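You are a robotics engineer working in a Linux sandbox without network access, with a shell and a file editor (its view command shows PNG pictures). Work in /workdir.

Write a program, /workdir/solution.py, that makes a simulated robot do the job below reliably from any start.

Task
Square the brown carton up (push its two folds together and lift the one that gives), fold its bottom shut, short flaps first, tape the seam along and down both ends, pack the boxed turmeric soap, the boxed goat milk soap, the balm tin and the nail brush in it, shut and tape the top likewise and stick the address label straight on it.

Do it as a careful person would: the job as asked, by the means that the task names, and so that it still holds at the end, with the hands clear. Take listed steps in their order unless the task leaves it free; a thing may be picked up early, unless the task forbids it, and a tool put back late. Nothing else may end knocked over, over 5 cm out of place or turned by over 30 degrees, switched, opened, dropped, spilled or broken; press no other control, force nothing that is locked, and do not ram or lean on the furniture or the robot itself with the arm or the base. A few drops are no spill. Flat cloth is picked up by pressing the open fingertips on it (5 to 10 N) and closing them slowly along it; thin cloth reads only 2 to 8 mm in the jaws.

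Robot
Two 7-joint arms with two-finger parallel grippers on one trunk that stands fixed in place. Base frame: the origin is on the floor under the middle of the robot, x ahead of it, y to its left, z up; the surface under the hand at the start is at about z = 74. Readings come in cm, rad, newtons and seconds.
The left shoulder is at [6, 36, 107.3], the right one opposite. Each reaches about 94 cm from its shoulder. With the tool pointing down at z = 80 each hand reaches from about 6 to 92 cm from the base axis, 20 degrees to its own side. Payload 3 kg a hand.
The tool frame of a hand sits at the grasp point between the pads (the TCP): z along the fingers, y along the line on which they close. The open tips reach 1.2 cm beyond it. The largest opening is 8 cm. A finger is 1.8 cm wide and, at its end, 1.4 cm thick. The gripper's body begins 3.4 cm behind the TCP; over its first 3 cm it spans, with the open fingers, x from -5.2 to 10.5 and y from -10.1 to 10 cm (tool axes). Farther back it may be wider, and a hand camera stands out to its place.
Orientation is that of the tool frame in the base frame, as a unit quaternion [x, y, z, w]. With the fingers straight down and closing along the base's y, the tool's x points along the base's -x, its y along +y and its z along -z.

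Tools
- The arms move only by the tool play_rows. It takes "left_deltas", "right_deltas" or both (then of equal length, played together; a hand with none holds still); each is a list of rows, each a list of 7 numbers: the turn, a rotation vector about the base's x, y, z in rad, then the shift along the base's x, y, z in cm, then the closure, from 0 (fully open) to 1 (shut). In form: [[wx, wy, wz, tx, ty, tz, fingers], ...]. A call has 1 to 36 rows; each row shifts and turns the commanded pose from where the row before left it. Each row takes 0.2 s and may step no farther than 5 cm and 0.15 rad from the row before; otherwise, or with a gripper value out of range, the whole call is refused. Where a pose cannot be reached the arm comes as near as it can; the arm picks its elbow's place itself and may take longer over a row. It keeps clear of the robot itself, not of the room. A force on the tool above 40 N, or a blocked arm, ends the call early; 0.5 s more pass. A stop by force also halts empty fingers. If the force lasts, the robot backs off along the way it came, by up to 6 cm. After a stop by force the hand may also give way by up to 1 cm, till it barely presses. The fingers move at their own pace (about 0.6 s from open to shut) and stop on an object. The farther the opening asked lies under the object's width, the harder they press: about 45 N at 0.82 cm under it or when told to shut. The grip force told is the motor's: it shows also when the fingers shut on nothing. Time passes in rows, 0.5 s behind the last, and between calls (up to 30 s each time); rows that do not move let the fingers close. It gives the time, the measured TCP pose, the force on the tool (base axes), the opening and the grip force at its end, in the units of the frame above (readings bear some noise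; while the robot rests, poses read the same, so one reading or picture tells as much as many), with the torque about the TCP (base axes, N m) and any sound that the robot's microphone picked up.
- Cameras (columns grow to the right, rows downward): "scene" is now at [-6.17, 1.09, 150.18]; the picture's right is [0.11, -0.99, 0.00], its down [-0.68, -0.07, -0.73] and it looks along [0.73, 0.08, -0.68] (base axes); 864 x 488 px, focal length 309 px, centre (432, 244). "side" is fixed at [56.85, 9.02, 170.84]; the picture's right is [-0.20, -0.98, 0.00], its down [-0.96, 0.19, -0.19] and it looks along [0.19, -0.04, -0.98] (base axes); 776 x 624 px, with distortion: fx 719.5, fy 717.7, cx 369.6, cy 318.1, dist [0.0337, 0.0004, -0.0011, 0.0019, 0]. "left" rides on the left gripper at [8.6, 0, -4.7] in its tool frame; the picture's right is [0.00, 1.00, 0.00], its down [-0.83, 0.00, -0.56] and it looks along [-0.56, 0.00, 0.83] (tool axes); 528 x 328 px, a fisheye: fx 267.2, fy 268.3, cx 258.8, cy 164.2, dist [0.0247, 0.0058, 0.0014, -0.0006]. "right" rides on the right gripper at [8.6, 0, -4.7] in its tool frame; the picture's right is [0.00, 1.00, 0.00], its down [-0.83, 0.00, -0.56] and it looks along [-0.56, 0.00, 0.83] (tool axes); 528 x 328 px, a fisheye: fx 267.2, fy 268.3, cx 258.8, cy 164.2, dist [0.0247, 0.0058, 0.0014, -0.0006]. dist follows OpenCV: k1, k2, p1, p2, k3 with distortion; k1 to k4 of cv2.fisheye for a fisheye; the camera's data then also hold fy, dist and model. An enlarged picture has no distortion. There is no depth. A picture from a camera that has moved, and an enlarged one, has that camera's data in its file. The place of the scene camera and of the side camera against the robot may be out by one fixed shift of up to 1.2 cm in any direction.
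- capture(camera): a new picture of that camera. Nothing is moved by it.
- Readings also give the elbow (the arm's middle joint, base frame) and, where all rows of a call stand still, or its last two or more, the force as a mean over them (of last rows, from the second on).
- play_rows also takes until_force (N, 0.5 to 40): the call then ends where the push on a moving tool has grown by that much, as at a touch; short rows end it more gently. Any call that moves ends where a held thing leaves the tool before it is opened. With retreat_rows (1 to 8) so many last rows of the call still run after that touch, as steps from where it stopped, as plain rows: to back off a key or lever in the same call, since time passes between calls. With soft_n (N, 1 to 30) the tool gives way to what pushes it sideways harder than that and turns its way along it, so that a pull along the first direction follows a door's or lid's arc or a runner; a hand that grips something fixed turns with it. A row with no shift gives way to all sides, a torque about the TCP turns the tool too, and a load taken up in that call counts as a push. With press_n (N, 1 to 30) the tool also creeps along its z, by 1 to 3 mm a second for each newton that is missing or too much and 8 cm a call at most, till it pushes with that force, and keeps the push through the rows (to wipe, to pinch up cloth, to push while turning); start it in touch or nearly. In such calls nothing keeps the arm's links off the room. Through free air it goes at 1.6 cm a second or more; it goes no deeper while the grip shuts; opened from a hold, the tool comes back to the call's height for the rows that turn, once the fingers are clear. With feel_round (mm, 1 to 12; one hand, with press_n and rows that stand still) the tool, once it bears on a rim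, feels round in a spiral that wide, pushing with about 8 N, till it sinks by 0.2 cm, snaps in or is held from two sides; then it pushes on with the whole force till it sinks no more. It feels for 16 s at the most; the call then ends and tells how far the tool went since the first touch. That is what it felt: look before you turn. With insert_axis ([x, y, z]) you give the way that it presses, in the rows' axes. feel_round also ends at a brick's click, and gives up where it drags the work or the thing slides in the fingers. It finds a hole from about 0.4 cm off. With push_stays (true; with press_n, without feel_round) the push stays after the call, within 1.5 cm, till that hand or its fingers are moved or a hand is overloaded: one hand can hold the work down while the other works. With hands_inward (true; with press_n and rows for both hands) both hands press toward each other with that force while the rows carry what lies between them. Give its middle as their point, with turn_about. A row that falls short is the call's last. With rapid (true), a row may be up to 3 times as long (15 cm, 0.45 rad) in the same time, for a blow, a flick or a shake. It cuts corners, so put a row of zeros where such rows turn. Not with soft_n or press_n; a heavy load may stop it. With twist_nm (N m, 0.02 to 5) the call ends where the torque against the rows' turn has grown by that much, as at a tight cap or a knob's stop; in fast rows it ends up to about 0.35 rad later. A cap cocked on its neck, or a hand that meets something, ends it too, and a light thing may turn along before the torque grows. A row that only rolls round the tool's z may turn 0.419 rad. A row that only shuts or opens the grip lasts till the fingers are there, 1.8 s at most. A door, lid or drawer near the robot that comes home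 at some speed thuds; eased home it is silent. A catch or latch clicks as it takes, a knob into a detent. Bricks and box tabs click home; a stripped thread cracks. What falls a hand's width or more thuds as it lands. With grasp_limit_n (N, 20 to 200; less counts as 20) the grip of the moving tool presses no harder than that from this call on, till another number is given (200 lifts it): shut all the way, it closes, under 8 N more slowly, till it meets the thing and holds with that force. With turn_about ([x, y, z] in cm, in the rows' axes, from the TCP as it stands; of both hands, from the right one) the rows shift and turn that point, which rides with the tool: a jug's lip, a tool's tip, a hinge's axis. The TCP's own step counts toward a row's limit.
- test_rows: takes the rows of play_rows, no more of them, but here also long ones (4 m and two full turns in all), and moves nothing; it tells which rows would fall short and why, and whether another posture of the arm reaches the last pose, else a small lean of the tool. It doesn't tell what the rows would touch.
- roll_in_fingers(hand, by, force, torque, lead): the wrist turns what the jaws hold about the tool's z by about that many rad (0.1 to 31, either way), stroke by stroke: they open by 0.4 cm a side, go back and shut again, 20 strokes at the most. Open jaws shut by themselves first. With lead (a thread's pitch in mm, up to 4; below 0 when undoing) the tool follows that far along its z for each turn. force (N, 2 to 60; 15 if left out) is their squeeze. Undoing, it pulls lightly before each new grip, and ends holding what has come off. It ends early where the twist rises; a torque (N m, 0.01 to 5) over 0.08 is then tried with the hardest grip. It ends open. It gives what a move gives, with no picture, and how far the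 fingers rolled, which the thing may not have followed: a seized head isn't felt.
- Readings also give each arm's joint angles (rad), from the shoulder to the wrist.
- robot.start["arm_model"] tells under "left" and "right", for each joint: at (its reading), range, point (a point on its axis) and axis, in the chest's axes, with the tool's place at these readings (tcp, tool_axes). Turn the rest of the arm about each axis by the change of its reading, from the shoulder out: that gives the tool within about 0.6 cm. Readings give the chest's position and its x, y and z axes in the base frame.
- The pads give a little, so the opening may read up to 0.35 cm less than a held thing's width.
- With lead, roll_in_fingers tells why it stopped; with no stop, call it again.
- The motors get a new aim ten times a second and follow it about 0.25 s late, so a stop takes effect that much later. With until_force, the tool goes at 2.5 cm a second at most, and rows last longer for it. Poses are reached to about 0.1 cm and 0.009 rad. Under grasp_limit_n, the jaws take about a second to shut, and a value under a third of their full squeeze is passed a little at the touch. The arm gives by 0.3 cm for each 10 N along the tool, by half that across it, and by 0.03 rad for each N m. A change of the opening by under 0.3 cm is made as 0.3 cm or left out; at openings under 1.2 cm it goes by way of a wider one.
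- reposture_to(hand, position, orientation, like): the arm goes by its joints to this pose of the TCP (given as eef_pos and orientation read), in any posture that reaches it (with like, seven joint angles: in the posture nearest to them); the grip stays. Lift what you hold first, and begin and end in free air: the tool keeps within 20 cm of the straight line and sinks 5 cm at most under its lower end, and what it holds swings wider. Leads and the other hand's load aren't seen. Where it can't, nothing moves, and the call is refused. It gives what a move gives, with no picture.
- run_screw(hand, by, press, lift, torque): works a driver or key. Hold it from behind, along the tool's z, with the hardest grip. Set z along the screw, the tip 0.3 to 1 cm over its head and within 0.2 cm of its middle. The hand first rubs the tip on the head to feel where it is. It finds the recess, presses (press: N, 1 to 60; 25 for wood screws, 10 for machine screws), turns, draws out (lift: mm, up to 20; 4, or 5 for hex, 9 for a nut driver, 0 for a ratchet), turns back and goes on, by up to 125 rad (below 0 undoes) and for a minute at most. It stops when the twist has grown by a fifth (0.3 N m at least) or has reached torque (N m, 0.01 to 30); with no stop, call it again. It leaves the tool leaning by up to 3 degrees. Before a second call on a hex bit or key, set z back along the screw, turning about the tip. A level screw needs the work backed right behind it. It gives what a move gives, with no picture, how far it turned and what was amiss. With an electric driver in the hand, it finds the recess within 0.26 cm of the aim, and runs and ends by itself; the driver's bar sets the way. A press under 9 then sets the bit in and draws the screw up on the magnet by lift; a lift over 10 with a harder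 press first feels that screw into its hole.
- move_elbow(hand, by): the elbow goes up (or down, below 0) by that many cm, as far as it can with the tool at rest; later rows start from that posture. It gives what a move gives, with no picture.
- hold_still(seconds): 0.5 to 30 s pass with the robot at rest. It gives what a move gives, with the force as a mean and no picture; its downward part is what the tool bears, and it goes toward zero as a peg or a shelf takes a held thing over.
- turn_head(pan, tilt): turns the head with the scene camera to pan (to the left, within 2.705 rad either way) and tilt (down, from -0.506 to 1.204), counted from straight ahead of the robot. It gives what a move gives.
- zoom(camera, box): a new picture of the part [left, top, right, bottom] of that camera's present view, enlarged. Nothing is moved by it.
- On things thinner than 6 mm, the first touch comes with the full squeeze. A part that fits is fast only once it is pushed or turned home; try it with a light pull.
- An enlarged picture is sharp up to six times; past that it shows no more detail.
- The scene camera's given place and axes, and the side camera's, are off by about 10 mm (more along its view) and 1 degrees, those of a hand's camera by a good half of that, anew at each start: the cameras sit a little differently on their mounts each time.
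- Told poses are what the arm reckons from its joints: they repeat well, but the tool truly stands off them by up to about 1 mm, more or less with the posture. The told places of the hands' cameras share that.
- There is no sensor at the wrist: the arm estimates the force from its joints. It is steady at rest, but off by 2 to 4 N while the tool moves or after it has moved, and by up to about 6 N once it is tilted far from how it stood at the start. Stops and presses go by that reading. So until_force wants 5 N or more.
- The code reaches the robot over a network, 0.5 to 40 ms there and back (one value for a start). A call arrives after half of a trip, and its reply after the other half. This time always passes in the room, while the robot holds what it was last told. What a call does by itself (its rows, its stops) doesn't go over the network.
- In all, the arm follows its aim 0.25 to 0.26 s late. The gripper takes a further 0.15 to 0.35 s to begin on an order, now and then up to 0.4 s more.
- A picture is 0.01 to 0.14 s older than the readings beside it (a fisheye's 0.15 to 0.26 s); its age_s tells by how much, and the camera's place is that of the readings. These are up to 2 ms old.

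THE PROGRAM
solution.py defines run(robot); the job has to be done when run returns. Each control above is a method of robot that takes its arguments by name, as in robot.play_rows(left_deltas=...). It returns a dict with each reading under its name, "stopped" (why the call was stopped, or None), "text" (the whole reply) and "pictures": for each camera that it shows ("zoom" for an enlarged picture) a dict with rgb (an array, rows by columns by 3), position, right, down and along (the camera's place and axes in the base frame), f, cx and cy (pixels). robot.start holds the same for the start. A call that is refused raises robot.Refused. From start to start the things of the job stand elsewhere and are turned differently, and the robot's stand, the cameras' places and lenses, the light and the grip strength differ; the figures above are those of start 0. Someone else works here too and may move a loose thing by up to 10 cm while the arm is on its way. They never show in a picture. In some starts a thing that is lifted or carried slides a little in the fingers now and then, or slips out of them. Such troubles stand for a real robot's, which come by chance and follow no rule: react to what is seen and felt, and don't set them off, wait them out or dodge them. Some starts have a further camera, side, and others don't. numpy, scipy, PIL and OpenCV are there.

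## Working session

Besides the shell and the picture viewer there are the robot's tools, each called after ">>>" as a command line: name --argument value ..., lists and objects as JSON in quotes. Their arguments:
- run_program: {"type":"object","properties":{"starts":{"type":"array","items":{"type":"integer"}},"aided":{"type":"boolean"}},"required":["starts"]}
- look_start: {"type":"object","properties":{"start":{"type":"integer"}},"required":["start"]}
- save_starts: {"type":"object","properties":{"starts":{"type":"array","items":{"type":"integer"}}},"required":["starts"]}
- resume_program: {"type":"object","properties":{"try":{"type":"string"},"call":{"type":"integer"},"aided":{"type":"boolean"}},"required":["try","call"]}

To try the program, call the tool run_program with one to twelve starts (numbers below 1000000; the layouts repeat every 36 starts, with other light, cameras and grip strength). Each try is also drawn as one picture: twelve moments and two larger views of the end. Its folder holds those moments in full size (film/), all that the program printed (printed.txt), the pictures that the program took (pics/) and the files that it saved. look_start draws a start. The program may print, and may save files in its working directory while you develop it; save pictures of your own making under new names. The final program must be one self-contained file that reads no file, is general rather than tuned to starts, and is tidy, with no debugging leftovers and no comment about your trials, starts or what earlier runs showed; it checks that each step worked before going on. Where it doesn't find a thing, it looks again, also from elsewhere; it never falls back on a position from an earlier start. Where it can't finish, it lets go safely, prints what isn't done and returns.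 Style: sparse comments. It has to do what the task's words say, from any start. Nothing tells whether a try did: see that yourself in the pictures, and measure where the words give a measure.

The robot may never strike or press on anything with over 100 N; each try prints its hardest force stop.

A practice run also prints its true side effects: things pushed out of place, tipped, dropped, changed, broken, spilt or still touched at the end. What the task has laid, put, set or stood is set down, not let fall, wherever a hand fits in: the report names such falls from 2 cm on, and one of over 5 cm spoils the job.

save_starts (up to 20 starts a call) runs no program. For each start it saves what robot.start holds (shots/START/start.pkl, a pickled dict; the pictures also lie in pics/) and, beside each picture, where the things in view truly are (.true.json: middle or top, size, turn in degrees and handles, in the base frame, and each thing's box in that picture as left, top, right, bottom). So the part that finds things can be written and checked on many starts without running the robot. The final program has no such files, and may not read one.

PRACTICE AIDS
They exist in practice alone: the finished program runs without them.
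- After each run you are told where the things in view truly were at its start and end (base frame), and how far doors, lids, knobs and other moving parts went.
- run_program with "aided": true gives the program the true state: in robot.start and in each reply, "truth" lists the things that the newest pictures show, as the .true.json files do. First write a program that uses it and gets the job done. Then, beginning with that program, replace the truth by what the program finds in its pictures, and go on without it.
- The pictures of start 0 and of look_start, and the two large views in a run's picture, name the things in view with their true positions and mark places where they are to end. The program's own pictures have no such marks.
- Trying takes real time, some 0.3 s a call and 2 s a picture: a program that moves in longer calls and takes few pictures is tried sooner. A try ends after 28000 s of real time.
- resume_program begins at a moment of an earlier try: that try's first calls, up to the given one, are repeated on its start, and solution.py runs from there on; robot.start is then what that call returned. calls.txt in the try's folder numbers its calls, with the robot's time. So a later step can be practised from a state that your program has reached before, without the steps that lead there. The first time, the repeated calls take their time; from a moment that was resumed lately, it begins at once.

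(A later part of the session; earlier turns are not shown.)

View /workdir/dev/s.png

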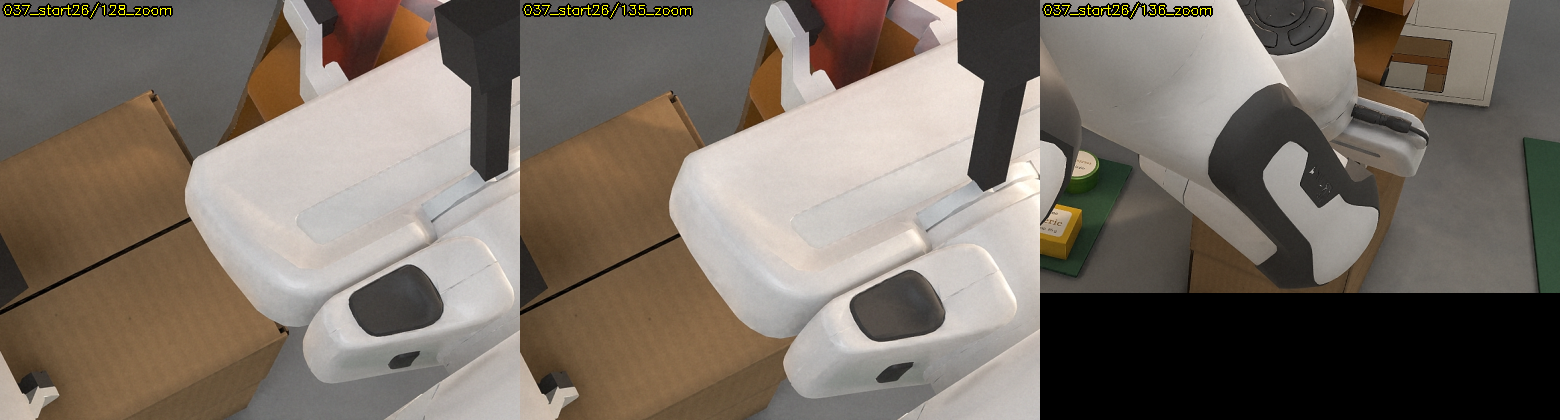

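```bash
cd /workdir; ls; ls dev; cat dev/lib0.py; cat dev/p1.py
```

```text
dev
pics
runs
shots
solution.py
start0
cam.py
e.py
e2.py
e3.py
e4.py
e5.py
e_sq.py
kin.py
lf.txt
lib0.py
mk.sh
p1.py
rec.py
s.png
sheet.py
summ.py
summ.txt
t.py
import numpy as np, os, sys, pickle
from scipy.spatial.transform import Rotation as Rot, Slerp
np.set_printoptions(precision=2, suppress=True, linewidth=160)
A=lambda *a: np.array(a,float)
def unit(v):
    v=np.asarray(v,float); return v/np.linalg.norm(v)
def rot(axis,deg): return Rot.from_rotvec(unit(axis)*np.radians(deg)).as_matrix()
X,Y,Z=np.eye(3)
DOWN=np.diag([-1.,1,-1])
def frame(z,y=None,x=None):
    z=unit(z)
    if y is not None:
        y=unit(np.asarray(y)-z*(z@y)); return np.column_stack([np.cross(y,z),y,z])
    x=unit(np.asarray(x)-z*(z@x)); return np.column_stack([x,np.cross(z,x),z])
SIDES=('left','right')
class Bot:
    def __init__(s,robot):
        s.r=robot; s.last=robot.start; s.p={}; s.R={}; s.g={}
        for h in SIDES:
            s.sync(h); s.g[h]=0.0 if s.last[h+'_width']>7.9 else (1.0 if s.last[h+'_gripper_force']>5 else 1-s.last[h+'_width']/8)
    def sync(s,h):
        s.p[h]=np.array(s.last[h+'_eef_pos']); s.R[h]=Rot.from_quat(s.last[h+'_orientation']).as_matrix()
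    def pos(s,h): return np.array(s.last[h+'_eef_pos'])
    def force(s,h): return np.array(s.last[h+'_force'])
    def seg(s,p0,R0,p1,R1,v,w):
        rv=Rot.from_matrix(R1@R0.T).as_rotvec()
        return max(1,int(np.ceil(max(np.linalg.norm(p1-p0)/v,np.linalg.norm(rv)/w))))
    def go(s,left=None,right=None,v=3.0,w=0.12,**kw):
        """each hand: list of (p,R,g) waypoints or a single one"""
        W={h:([x] if isinstance(x,tuple) else x) for h,x in (('left',left),('right',right)) if x is not None}
        n=max(len(x) for x in W.values())
        cur={h:(s.p[h],s.R[h],s.g[h]) for h in W}
        P={h:[] for h in W}
        for i in range(n):
            nx={}
            for h in W:
                t=W[h][min(i,len(W[h])-1)]; t=tuple(t)+(None,)*(3-len(t))
                nx[h]=tuple(cur[h][k] if t[k] is None else t[k] for k in range(3))
            m=max(s.seg(cur[h][0],cur[h][1],np.asarray(nx[h][0],float),nx[h][1],v,w) for h in W)
            for h in W:
                rv=Rot.from_matrix(nx[h][1]@cur[h][1].T).as_rotvec()
                for k in range(1,m+1):
                    P[h].append((cur[h][0]+(np.asarray(nx[h][0],float)-cur[h][0])*k/m,Rot.from_rotvec(rv*k/m).as_matrix()@cur[h][1],nx[h][2]))
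                cur[h]=(np.asarray(nx[h][0],float),nx[h][1],nx[h][2])
        return s.play(P,**kw)
    def play(s,P,**kw):
        N=len(next(iter(P.values())))
        for a in range(0,N,36):
            args={}
            for h in P:
                rows=[]; p,R=s.p[h],s.R[h]
                for q,Q,g in P[h][a:a+36]:
                    rows.append([float(x) for x in (*Rot.from_matrix(Q@R.T).as_rotvec(),*(q-p),g)]); p,R=q,Q
                args[h+'_deltas']=rows; s.p[h],s.R[h],s.g[h]=p,R,g
            s.last=s.r.play_rows(**args,**kw)
            extra=[l for l in s.last['text'].split('\n') if not l.startswith(('t:','left_','right_','chest','head','left joints allow','right joints allow','stops so'))]
            if extra: print('   >>',' | '.join(extra))
            bad=s.last['stopped'] or 'out of reach' in s.last['text']
            if bad or any(k in kw for k in ('soft_n','press_n')):
                for h in P: s.sync(h)
            if bad: return False
        return True
    def show(s,tag='',hs=SIDES):
        print(tag,'t',s.last['t'],*[f"| {h[0]} {s.pos(h)} F {s.force(h)} w {s.last[h+'_width']} " for h in hs])
    def q(s,h): return np.array(s.last[h+'_joint angles'])
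    def truth(s,cam='side',key='carton'):
        s.cap(cam)
        for t in sorted(s.tr or [],key=lambda t:t['name']):
            if key in t['name']: print('    ',t['name'].replace('brown carton','C'),*[f'{k} {t[k]}' for k in ('centre','top','yaw','tilt','now') if k in t])
    def repo(s,h,p,R,like=None):
        kw={} if like is None else {'like':[float(x) for x in like]}
        s.last=s.r.reposture_to(hand=h,position=[float(x) for x in p],orientation=[float(x) for x in Rot.from_matrix(R).as_quat()],**kw); s.sync(h)
    def look(s,cam,target,half):
        c=s.r.start['pictures'][cam]; d=np.asarray(target)-c['position']; z=d@c['along']
        u=c['cx']+c['f']*(d@c['right'])/z; v=c['cy']+c['f']*(d@c['down'])/z; r=c['f']*half/z
        H,W=c['rgb'].shape[:2]; k=H/W
        return s.zoom(cam,[max(0,u-r),max(0,v-r*k),min(W,u+r),min(H,v+r*k)])
    def zoom(s,cam,box): 
        r=s.r.zoom(camera=cam,box=[int(b) for b in box]); s.tr=r.get('truth'); return r['pictures']['zoom']
    def cap(s,cam):
        r=s.r.capture(camera=cam); s.tr=r.get('truth'); return r['pictures'][cam]
    def aim(s,target,along,dist,up=None):
        """tool pose whose camera looks along 'along' at target"""
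        a=unit(along); d=unit((X if up is None else up)-a*(a@(X if up is None else up))); r=np.cross(d,a)
        Rc=np.column_stack([r,d,a]); Rt=np.column_stack([A(0,1,0),A(-.827,0,-.562),A(-.562,0,.827)])
        R=Rc@Rt.T; R=Rot.from_matrix(R).as_matrix()
        return (np.asarray(target)-a*dist-R@A(8.6,0,-4.7),R)
def wall(b,cams=('side',)):
    T={}
    for c in cams:
        b.cap(c); T.update({t['name'][13:]:t for t in b.tr if 'carton' in t['name']})
    ab=lambda k:''.join(w[0] if w not in('back','bottom') else w[:2] for w in k.split()[:2])
    print('   ',*[f"{k}:{t.get('centre',t.get('top'))} {t.get('now',t.get('yaw'))} {t.get('tilt','')};" for k,t in T.items() if k==('' if '' in T else 'inside')],*[f"{ab(k)} {t['now']:.0f}" for k,t in sorted(T.items()) if 'now' in t])
    return T
def start_carton(robot):
    t=[t for t in robot.start['truth'] if t['name']=='brown carton inside'][0]
    Rc=rot(Z,t['yaw']+90); return A(*t['top'][:2],74)+Rc@A(4.15,0,0),Rc@X,Rc@Y

def state(b,tag='',cams=('side','scene'),quiet=False):
    T={}
    for c in cams:
        b.cap(c); T.update({t['name'][13:]:t for t in b.tr if 'carton' in t['name']})
        if '' in T and len(T)>6: break
    w=[T[k]['now'] if k!='back wall' else 180-T[k]['now'] for k in ('left wall','right wall','back wall') if k in T]
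    a=w[0] if w else None
    fl=' '.join(f"{k[0] if k[:2]!='ba' else 'k'}{k.split()[1][0].upper()}{t['now']:.0f}" for k,t in sorted(T.items()) if 'flap' in k)
    t=T.get('inside') or {}; c=T.get('') or {}
    if not quiet: print(tag,'th',a and round(a,1),fl,'| in',t.get('top'),t.get('yaw'),'| c',c.get('centre'),c.get('yaw'),c.get('tilt'),'Fl',b.force('left'),'Fr',b.force('right'))
    return T,a
def lying(b,tag=''):
    T,a=state(b,tag)
    if 'inside' not in T:
        t=T['']; Rc=rot(Z,t['yaw']+90); return A(*t['centre'][:2],74),Rc@X,Rc@Y,a
    t=T['inside']; Rc=rot(Z,t['yaw']+90)
    return A(*t['top'][:2],74)+Rc@A(4.15,0,0),Rc@X,Rc@Y,a
def standing(b,tag=''):
    """centre G, unit u to the far end, v to the left"""
    T,a=state(b,tag)
    if '' in T: t=T['']; k=''
    else: t=T['back wall']; k='b'
    if 'inside' in T:
        G=A(*T['inside']['top']); yaw=T['inside']['yaw']
    else:
        yaw=t['yaw']; G=None
    u=rot(Z,yaw)@X; u=u*np.sign(u[0]); v=np.cross(Z,u)
    if G is None:
        if '' in T and 'back wall' in T: G=(A(*T['']['centre'])+A(*T['back wall']['centre']))/2
        else: G=A(*t['centre']); G=G+7.67*v*np.sign((A(66,-3,0)-G)@v)
    G[2]=0
    return G,u,v
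EDGE=54
def run(robot):
    b=Bot(robot)
    C,ex,ey=start_carton(robot)
    HL=lambda ey:frame(-Z,x=ey); HR=lambda ey:frame(-Z,x=-ey)
    def pts(C,ey,h): return C+5*ey+Z*(2.0+h),C-15*ey+Z*(2.45+h)
    l,r=pts(C,ey,8); b.go(left=(l,HL(ey),1),right=(r,HR(ey),1),w=.14)
    l,r=pts(C,ey,.7); b.go(left=(l,),right=(r,),v=1.5); b.show()
    l,r=pts(C,ey,-.9); b.go(left=(l,),right=(r,),v=.4); b.show()
    C1=A(EDGE+8.2,2,74)
    l,r=pts(C1,Y,-.9); b.go(left=(l,HL(Y)),right=(r,HR(Y)),v=.7); b.show()
    l,r=pts(C1,Y,3); b.go(left=(l,),right=(r,),v=1)
    C,ex,ey,a=lying(b)
    g=.4
    def poses(tl,zl,tr,zr):
        RL=rot(ex,-tl)@HL(ey); RR=rot(ex,tr)@HR(ey)
        el=C+11*ey; el[2]=zl; er=C-26*ey; er[2]=zr
        return el-RL@A(-.9,0,1.2),RL,er-RR@A(-.9,0,1.2),RR
    pl,RL,pr,RR=poses(8,74.28,-8,74.6)
    b.go(left=[(pl+ey+3*Z,RL,g),(pl+ey+.5*Z,),(pl+ey,)],right=[(pr-ey+3*Z,RR,g),(pr-ey+.5*Z,),(pr-ey,)],v=1.5); b.show()
    pl,RL,pr,RR=poses(8,74.28,8,74.82)
    b.go(left=(pl+.6*ey,RL),right=(pr-.6*ey,RR),v=1)
    b.go(left=(pl-.4*ey,),right=(pr+.4*ey,),v=.3)
    for o in (.5,.8,1.1,1.4,1.7):
        b.go(left=(pl-o*ey,),right=(pr+o*ey+1.5*Z,),v=.3); _,_,_,a=lying(b,o)
        if a>4: break
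    def at(a): t=np.radians(a); return (pr+ey*(15-15*np.cos(t))+Z*(15*np.sin(t)-.52+.4),)
    b.go(left=(pl-.1*ey,),right=[(at(8)[0]+.3*ey,)],v=.5)
    b.go(right=[at(x) for x in range(12,53,4)],v=1.1); lying(b,'top')
    b.last=robot.hold_still(seconds=6); lying(b,'held')
    b.go(right=[at(x) for x in range(48,19,-4)]+[(at(18)[0]-2*ey,)],v=1.1)
    b.go(left=[(pl+.7*ey+2*Z,),(pl+4*ey+22*Z,)],right=[(at(18)[0]-3*ey+3*Z,),(A(50,-20,98),)])
    C,ex,ey,a=lying(b,'rel')
    M=C-11*ey+.35*Z
    def pinch(a,back=0,s=4.0):
        t=np.radians(a); u=-ey*np.cos(t)+Z*np.sin(t); n=np.cross(ex,-u)
        n=ey*np.sin(t)+Z*np.cos(t)
        return (M+s*u-.175*n-ex*(12.2-1.0+back),frame(ex,x=u))
    p,R=pinch(a,5)
    b.repo('right',p+A(0,-3,17),pinch(60)[1],like=[0.78,0.6,0.06,2.48,-2.31,1.66,0.4]); b.show(); print(b.q('right'))
    b.go(right=[(p+8*Z,R),(p,R,.7)],w=.14); b.show(); print(b.q('right'))
    b.go(right=pinch(a),v=1); b.cap('right'); b.go(right=(None,None,1)); b.show()
    b.go(right=[pinch(x) for x in np.linspace(a,90,12)],w=.12); lying(b,90); print(b.q('right'))
    b.go(right=[pinch(x) for x in np.linspace(90,133,8)],w=.12); lying(b,133); print(b.q('right'),b.last['right_ft_torque'],b.last['right_width'])
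    b.last=robot.hold_still(seconds=12); lying(b,'held')
    sh=lambda x,dy:(pinch(x)[0]+dy*ey,pinch(x)[1])
    b.go(right=[pinch(x) for x in np.linspace(133,90,8)]+[sh(90,-3)],w=.1,v=1); state(b,'back')
    b.go(right=(None,None,.6))
    p,R=sh(90,-3); b.go(right=(p-4.5*ex,),left=(A(48,36,105),)); C,ex,ey,a=lying(b,'out')
    R=frame(ex,x=-ey); p=C-11.0*ex+15.5*Z
    b.go(right=[(p-4.5*ex,R,.5)],w=.14); b.go(right=(p,),v=1.2); b.go(right=(None,None,1)); b.show(); print(b.q('right'))
    Cc=C+7.85*Z; off=R.T@(Cc-p); R0=R
    def hold(c,Q): return (c-Q@R0@off,Q@R0)
    G1=A(65.5,-4,86.3)
    W=[hold(Cc+4*Z,np.eye(3))]+[hold(Cc+(G1-Cc)*u+Z*(4+4*np.sin(np.pi*u)),rot(Z,-108*u**2)@rot(Y,90*u)) for u in np.linspace(0,1,13)[1:]]
    b.go(right=W,v=2,w=.12); state(b,'air'); print(b.q('right'),b.last['right_elbow'])
    Q=rot(Z,-108)@rot(Y,90)
    b.go(right=[hold(G1+1.2*Z,Q),hold(G1+.1*Z,Q)],v=.7); b.show()
    b.go(right=(None,None,.5)); b.go(right=(b.p['right']+A(0,0,5),))
    G,u,v=standing(b,'free')
    zh=86.4+4.45
    G,u,v=close_flaps(b,G,u,v,86.4)
    tape(b,G,u,v,86.4)
def many(W): return {h:[w[h] for w in W] for h in SIDES}
def close_flaps(b,G,u,v,zc):
    zh=zc+4.45; zl=zc+4.8
    def sf(a,h,w=8,lam=18):
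        o={}
        for hd,n,x,l in (('left',u,v,lam),('right',-u,-v,0)):
            Q=rot(np.cross(Z,n),-l); R=Q@frame(-Z,x=x)
            o[hd]=(G-11.2*n+a*n+(zh+h)*Z+Q@(1.2*Z-w/2*n),R,1-w/8)
        return o
    for n in (u,-u):
        H=G-11.2*n+zh*Z; R=frame(-Z,x=-v)
        def at(f,r=7.25): t=np.radians(f); return (H+r*np.cos(t)*Z+7.5*np.sin(t)*n+1.2*Z,R,1)
        b.go(right=[(b.p['right']*A(1,1,0)+(zh+11)*Z,),at(0,9.5)],w=.14)
        b.go(right=[at(f) for f in (0,5,10,15,20,30,40,50,60,68)],v=.6); b.last=b.r.hold_still(seconds=1)
    b.go(right=[(b.p['right']+5*Z,),sf(1.6,8.5)['right']]); G,u,v=standing(b,'dragged')
    b.go(**sf(1.6,8.5),w=.14)
    for W in (((1.7,5.4),(2.7,4.4),(2.8,2),(2.6,0)),((2.2,-2),(1.6,-3.8))):
        b.go(**many([sf(*w) for w in W]),v=.6); state(b,W[-1])
    b.last=b.r.hold_still(seconds=4)
    b.go(**many([sf(2.2,-1),sf(2.2,9.5)]),v=1.5); G,u,v=standing(b,'up')
    def lf(f,r,gam=38,du=-2,gap=1.35):
        o={}; t=np.radians(f); g=np.radians(gam)
        for h,s in (('left',1),('right',-1)):
            R=frame(-s*v*np.cos(g)-Z*np.sin(g),x=s*v*np.sin(g)-Z*np.cos(g))
            c=G+du*u+s*v*(7.67-r*np.sin(t)+gap*np.cos(t))+Z*(zl+r*np.cos(t)+gap*np.sin(t))
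            o[h]=(c-R@A(0,0,.3),R,.4)
        return o
    b.go(left=[(A(50,22,106),)]); b.go(**lf(0,9,gap=9),w=.14)
    b.go(**lf(0,5.5,gap=2.5))
    b.go(**many([lf(*w) for w in ((15,5.5),(30,5.2),(50,4.5),(70,4),(80,3.6),(94,3.6))]),v=.5); state(b,'shut')
    b.last=b.r.hold_still(seconds=4)
    b.go(**many([lf(60,4.5),lf(30,5,gap=3),lf(20,7,gap=8)]),v=1.5)
    return standing(b,'rel')
def tape(b,G,u,v,zc):
    zt=zc+5.0
    def hold(a,h,lean=35):
        R=rot(v,-lean)@frame(-Z,x=-u); return (G+a*u+(zt+h)*Z-R@A(.9,0,1.2),R,0)
    b.go(right=(A(62,-36,98),DOWN,.3),w=.14); b.cap('side'); t=[t for t in b.tr if 'gun' in t['name']][0]
    b.go(left=[hold(-3,8)],w=.14); b.go(left=hold(-3,-.6),v=.6); state(b,'held'); print(b.q('left'))
    Rg=rot(Z,t['yaw']); pg=A(*t['handles'][0])+Rg@A(2.5,0,0)
    b.go(right=[(pg+8*Z,Rg@DOWN)]); b.go(right=(pg,),v=1.2); b.go(right=(None,None,1)); b.show()
    def gun(a,z,beta):
        t=np.radians(beta); x=u*np.cos(t)-Z*np.sin(t); y=u*np.sin(t)+Z*np.cos(t)
        return (G+a*u+(zt+z)*Z-21*x+3.45*y,frame(v,x=-x))
    b.go(right=[(pg+6*Z,)],v=1); p,R=gun(15,3,88)
    b.go(right=[(A(64,-36,104),),(p-18*v,R),(p,)],v=2.5,w=.1); b.show(); print(b.q('right'))
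    b.go(right=gun(14,-4.5,88),v=1); b.show(); b.cap('side'); print([t for t in b.tr if 'gun' in t['name']], G+14*u)
    for a in (12.9,12.5,12.2):
        b.go(right=gun(a,-4.5,88),v=.3); state(b,a)
    for z in (-3.5,-2,-.3):
        b.go(right=gun(12.2,z,88),v=.4); state(b,z)
    b.look('side',G+12*u+zt*Z,14)
    b.go(right=[gun(11.35+.85*np.cos(t),.85*np.sin(t),88+8*t) for t in (.4,.8,1.2,1.57)],v=.3); state(b,'corner')
    for a in (9,6):
        b.go(right=gun(a,.8,100),v=.5); state(b,a)
    b.look('side',G+12*u+zt*Z,14); b.look('scene',G+zt*Z,26)
def clasp(G,a,pitch,half,gam=45):
    f=np.cross(a,Z); t,g=np.radians([pitch,gam]); w=-Z*np.cos(t)+f*np.sin(t); o={}
    for h,s in (('left',1),('right',-1)):
        R=frame(-s*a*np.cos(g)+w*np.sin(g),x=s*a*np.sin(g)+w*np.cos(g)); o[h]=(G+s*a*half-R@A(-.9,0,1.2),R)
    return o
```

```bash
cd /workdir; cat dev/mk.sh; cat dev/rec.py; cat dev/kin.py; cat dev/cam.py; cat dev/sheet.py; ls runs; cat runs/037_start26/calls.txt | tail -40
```

```text
#!/bin/bash
# usage: mk.sh files... [@try call]
cd /workdir; F=(); LOG=None; N=0
while [ $# -gt 0 ]; do case $1 in @*) LOG="'/workdir/runs/${1:1}/log.pkl'"; N=$2; shift;; *) F+=($1);; esac; shift; done
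cat "${F[@]}" dev/rec.py > solution.py; echo "run=_wrap(run,$LOG,$N)" >> solution.py; python3 -m py_compile solution.py; rm -rf __pycache__
import pickle as _pk, os as _os
class _Rec:
    """dev only: logs replies; on a resume, replays the logged ones first"""
    def __init__(s,robot,log=None,n=0):
        s._r=robot; s.Refused=robot.Refused; s._old=[]; s._n=n; s._k=0; s._f=open('log.pkl','wb'); s.start=robot.start; s._warned=False
        if log:
            f=open(log,'rb')
            while True:
                try: s._old.append(_pk.load(f))
                except EOFError: break
            s.start=s._old.pop(0)
        _pk.dump(s.start,s._f)
    @property
    def replaying(s): return s._k<s._n
    def __getattr__(s,name):
        def call(**kw):
            if s._k<s._n:
                nm,okw,r=s._old.pop(0)
                assert nm==name,('replay differs',s._k+1,nm,name)
                if not s._warned and not _same(okw,kw): _print('!! replay args differ at call',s._k+1,name); s._warned=True
            else:
                try: r=getattr(s._r,name)(**kw)
                except s.Refused as e: r=('refused',str(e))
            s._k+=1
            _pk.dump((name,kw,r),s._f); s._f.flush()
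            if isinstance(r,tuple): raise s.Refused(r[1])
            return r
        return call
def _same(a,b):
    if set(a)!=set(b): return False
    for k in a:
        try:
            if np.shape(a[k])!=np.shape(b[k]) or not np.allclose(a[k],b[k],atol=2e-2): return False
        except TypeError:
            if a[k]!=b[k]: return False
    return True
_print=print
_REC=[None]
def print(*a,**k):
    r=_REC[0]
    if r is not None and r.replaying: return
    _print(f'[{r._k if r else 0}]',*a,**k,flush=True)
def _wrap(fn,log,n):
    def run(robot):
        _REC[0]=_Rec(robot,log,n); fn(_REC[0])
    return run
import numpy as np, pickle
from scipy.spatial.transform import Rotation as Rot
def rv2m(v):
    t=np.sqrt(v@v)
    if t<1e-12: return np.eye(3)
    k=v/t; K=np.array([[0,-k[2],k[1]],[k[2],0,-k[0]],[-k[1],k[0],0]])
    return np.eye(3)+np.sin(t)*K+(1-np.cos(t))*K@K
def m2rv(R):
    v=np.array([R[2,1]-R[1,2],R[0,2]-R[2,0],R[1,0]-R[0,1]])/2; s=np.sqrt(v@v); c=(np.trace(R)-1)/2
    if s<1e-6: return v if c>0 else Rot.from_matrix(R).as_rotvec()
    return v/s*np.arctan2(s,c)
class Arm:
    def __init__(s,m,chest=(0,0,107.3)):
        s.at=np.array(m['at']); s.lim=np.array(m['range']); s.pt=np.array(m['point'])+chest
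        s.ax=np.array(m['axis']); s.ax/=np.linalg.norm(s.ax,axis=1)[:,None]
        s.tcp=np.array(m['tcp'])+chest; s.R0=Rot.from_matrix(np.array(m['tool_axes']).T).as_matrix()
    def fk(s,q):
        R=np.eye(3); t=np.zeros(3); P=np.zeros((7,3)); Ax=np.zeros((7,3))
        for i in range(7):
            P[i]=R@s.pt[i]+t; Ax[i]=R@s.ax[i]
            Q=rv2m(s.ax[i]*(q[i]-s.at[i])); t=R@(s.pt[i]-Q@s.pt[i])+t; R=R@Q
        return R@s.tcp+t,R@s.R0,P,Ax
    def ik(s,p,R,q,n=60,null=0.0,pref=None):
        q=np.array(q,float); mid=s.lim.mean(1); half=(s.lim[:,1]-s.lim[:,0])/2
        for it in range(n):
            t,Q,P,Ax=s.fk(q)
            e=np.r_[(p-t)/30,m2rv(R@Q.T)]
            J=np.vstack([np.cross(Ax,t-P).T/30,Ax.T])
            en=np.linalg.norm(e)
            if en<3e-4 and (null==0 or it>n*0.6): break
            Ji=J.T@np.linalg.inv(J@J.T+(1e-3+0.02*min(en,1)**2)*np.eye(6))
            dq=Ji@e
            if null and it<n*0.6:
                u=(q-mid)/half; g=-u**5*2 if pref is None else pref-q
                dq+=null*(g-Ji@(J@g))
            dq*=min(1,0.4/max(np.abs(dq).max(),1e-9))
            q=np.clip(q+dq,s.lim[:,0],s.lim[:,1])
        t,Q,P,Ax=s.fk(q)
        return q,np.linalg.norm(p-t)+30*np.linalg.norm(m2rv(R@Q.T))
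    def margin(s,q):
        m=np.minimum(q-s.lim[:,0],s.lim[:,1]-q); m[3]=min(q[3]-0.467,s.lim[3,1]-q[3]); return m
def arms(st=None):
    if st is None: st=pickle.load(open('/workdir/shots/0/start.pkl','rb'))
    return {h:Arm(st['arm_model'][h]) for h in ('left','right')}
def follow(arm,q,poses,null=0.15,step=6):
    """walks poses [(p,R)], gives list of (q,err)"""
    out=[]; p0,R0=arm.fk(q)[:2]
    for p,R in [x[:2] for x in poses]:
        rv=m2rv(R@R0.T); n=int(max(np.linalg.norm(p-p0)/step,np.linalg.norm(rv)/0.25))+1; worst=0; mm=9
        for k in range(1,n+1):
            q,e=arm.ik(p0+(p-p0)*k/n,rv2m(rv*k/n)@R0,q,n=20,null=null); worst=max(worst,e); mm=min(mm,arm.margin(q).min())
        out.append((q,worst,mm)); p0,R0=p,R
    return out
def report(arm,q,poses,tag=''):
    o=follow(arm,q,poses)
    for i,(q,e,m) in enumerate(o):
        P=arm.fk(q)[2]; print(tag,i,q.round(2),'err %.1f marg %.2f'%(e,m),'elb',P[3].round(0),'wr',P[5].round(0))
    return o[-1][0]
import numpy as np, cv2, json, pickle
def load(png):
    c=json.load(open(png[:-4]+'.json'))
    for k in ('position','right','down','along','dist'):
        if k in c: c[k]=np.array(c[k],float)
    c['rgb']=cv2.imread(png)[:,:,::-1].copy(); return c
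def logs(name):
    f=open(f'/workdir/runs/{name}/log.pkl','rb'); L=[]
    while True:
        try: L.append(pickle.load(f))
        except EOFError: return L
def project(c,P):
    d=np.asarray(P,float)-c['position']; z=np.maximum(d@c['along'],1e-3); x=d@c['right']/z; y=d@c['down']/z
    if c.get('model')=='fisheye':
        r=np.maximum(np.hypot(x,y),1e-9); t=np.arctan(r); k=c['dist']; t2=t*t
        s=t*(1+t2*(k[0]+t2*(k[1]+t2*(k[2]+t2*k[3]))))/r; x,y=x*s,y*s
    elif 'dist' in c:
        k=c['dist']; r2=x*x+y*y; s=1+r2*(k[0]+r2*(k[1]+r2*k[4]))
        x,y=x*s+2*k[2]*x*y+k[3]*(r2+2*x*x),y*s+k[2]*(r2+2*y*y)+2*k[3]*x*y
    return np.stack([c['cx']+c['f']*x,c['cy']+c.get('fy',c['f'])*y],-1)
def ray(c,u,v):
    d=c['along']+c['right']*(u-c['cx'])/c['f']+c['down']*(v-c['cy'])/c['f']; return d/np.linalg.norm(d)
def hit(c,u,v,z):
    d=ray(c,u,v); return c['position']+d*(z-c['position'][2])/d[2]
def ortho(c,o,e1,e2,r1,r2,k=20,grid=True):
    """picture right=e1, up=e2, ranges r1,r2 in cm about o"""
    a=np.arange(r1[0]*k,r1[1]*k)/k; b=np.arange(r2[1]*k,r2[0]*k,-1)/k
    P=np.asarray(o,float)+a[None,:,None]*np.asarray(e1,float)+b[:,None,None]*np.asarray(e2,float)
    uv=project(c,P).astype(np.float32); im=cv2.remap(c['rgb'][:,:,::-1].copy(),uv[...,0],uv[...,1],cv2.INTER_CUBIC)
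    if grid:
        g=im.copy(); st=1 if k>=25 else 2 if k>=12 else 5
        for i in range(int(np.ceil(r1[0]/st))*st,int(r1[1])+1,st):
            x=int((i-r1[0])*k); cv2.line(g,(x,0),(x,im.shape[0]),(255,255,0),1)
        for i in range(int(np.ceil(r2[0]/st))*st,int(r2[1])+1,st):
            y=int((r2[1]-i)*k); cv2.line(g,(0,y),(im.shape[1],y),(255,255,0),1)
        im=cv2.addWeighted(im,.75,g,.25,0)
        for i in range(int(np.ceil(r1[0]/st))*st,int(r1[1])+1,st): cv2.putText(im,str(i),(int((i-r1[0])*k)-6,12),0,.38,(0,255,255),1)
        for i in range(int(np.ceil(r2[0]/st))*st,int(r2[1])+1,st): cv2.putText(im,str(i),(1,int((r2[1]-i)*k)+4),0,.38,(0,255,255),1)
    return im
import sys,cv2,numpy as np
def sheet(files,out,cols,w):
    ims=[]
    for f in files:
        im=cv2.imread(f)
        if im is None: continue
        h=int(im.shape[0]*w/im.shape[1]); im=cv2.resize(im,(w,h),interpolation=cv2.INTER_AREA if w<im.shape[1] else cv2.INTER_CUBIC)
        cv2.putText(im,'/'.join(f.split('/')[-3:]).replace('/pics','').replace('.png',''),(3,14),0,0.45,(0,0,0),3)
        cv2.putText(im,'/'.join(f.split('/')[-3:]).replace('/pics','').replace('.png',''),(3,14),0,0.45,(0,255,255),1)
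        ims.append(im)
    H=max(i.shape[0] for i in ims)
    rows=(len(ims)+cols-1)//cols
    S=np.zeros((rows*H,cols*w,3),np.uint8)
    for k,i in enumerate(ims): S[k//cols*H:k//cols*H+i.shape[0],k%cols*w:k%cols*w+w]=i
    cv2.imwrite(out,S)
if __name__=='__main__':
    sheet(sys.argv[4:],sys.argv[1],int(sys.argv[2]),int(sys.argv[3]))
003_start0
004_start0
005_start0
006_start0
007_start0
008_start14
009_start14
010_start14
011_start26
012_start26
013_start26
014_start26
015_start26
016_start26
017_start26
018_start26
019_start26
020_start26
021_start26
022_start26
023_start26
024_start26
025_start26
026_start26
027_start26
028_start26
029_start26
030_start26
031_start26
032_start26
033_start26
034_start26
035_start26
036_start26
037_start26
65 131.1 s play_rows
66 135.7 s play_rows
67 135.7 s capture
68 140.3 s hold_still
69 142.8 s play_rows
70 142.9 s capture
71 145.7 s play_rows
72 145.8 s capture
73 149.5 s play_rows
74 153.1 s play_rows
75 153.1 s capture
76 154.9 s play_rows
77 156.8 s play_rows
78 158.5 s play_rows
79 160.2 s play_rows
80 168.0 s play_rows
81 169.5 s play_rows
82 171.7 s play_rows
83 171.7 s capture
84 173.1 s play_rows
85 173.1 s capture
86 174.1 s play_rows
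87 174.1 s capture
88 174.9 s play_rows
89 174.9 s capture
90 176.1 s play_rows
91 176.2 s capture
92 177.5 s play_rows
93 177.6 s capture
94 179.1 s play_rows
95 179.2 s capture
96 179.2 s zoom
97 182.6 s play_rows
98 182.7 s capture
99 184.4 s play_rows
100 184.5 s capture
101 186.2 s play_rows
102 186.3 s capture
103 186.3 s zoom
104 186.4 s zoom
```

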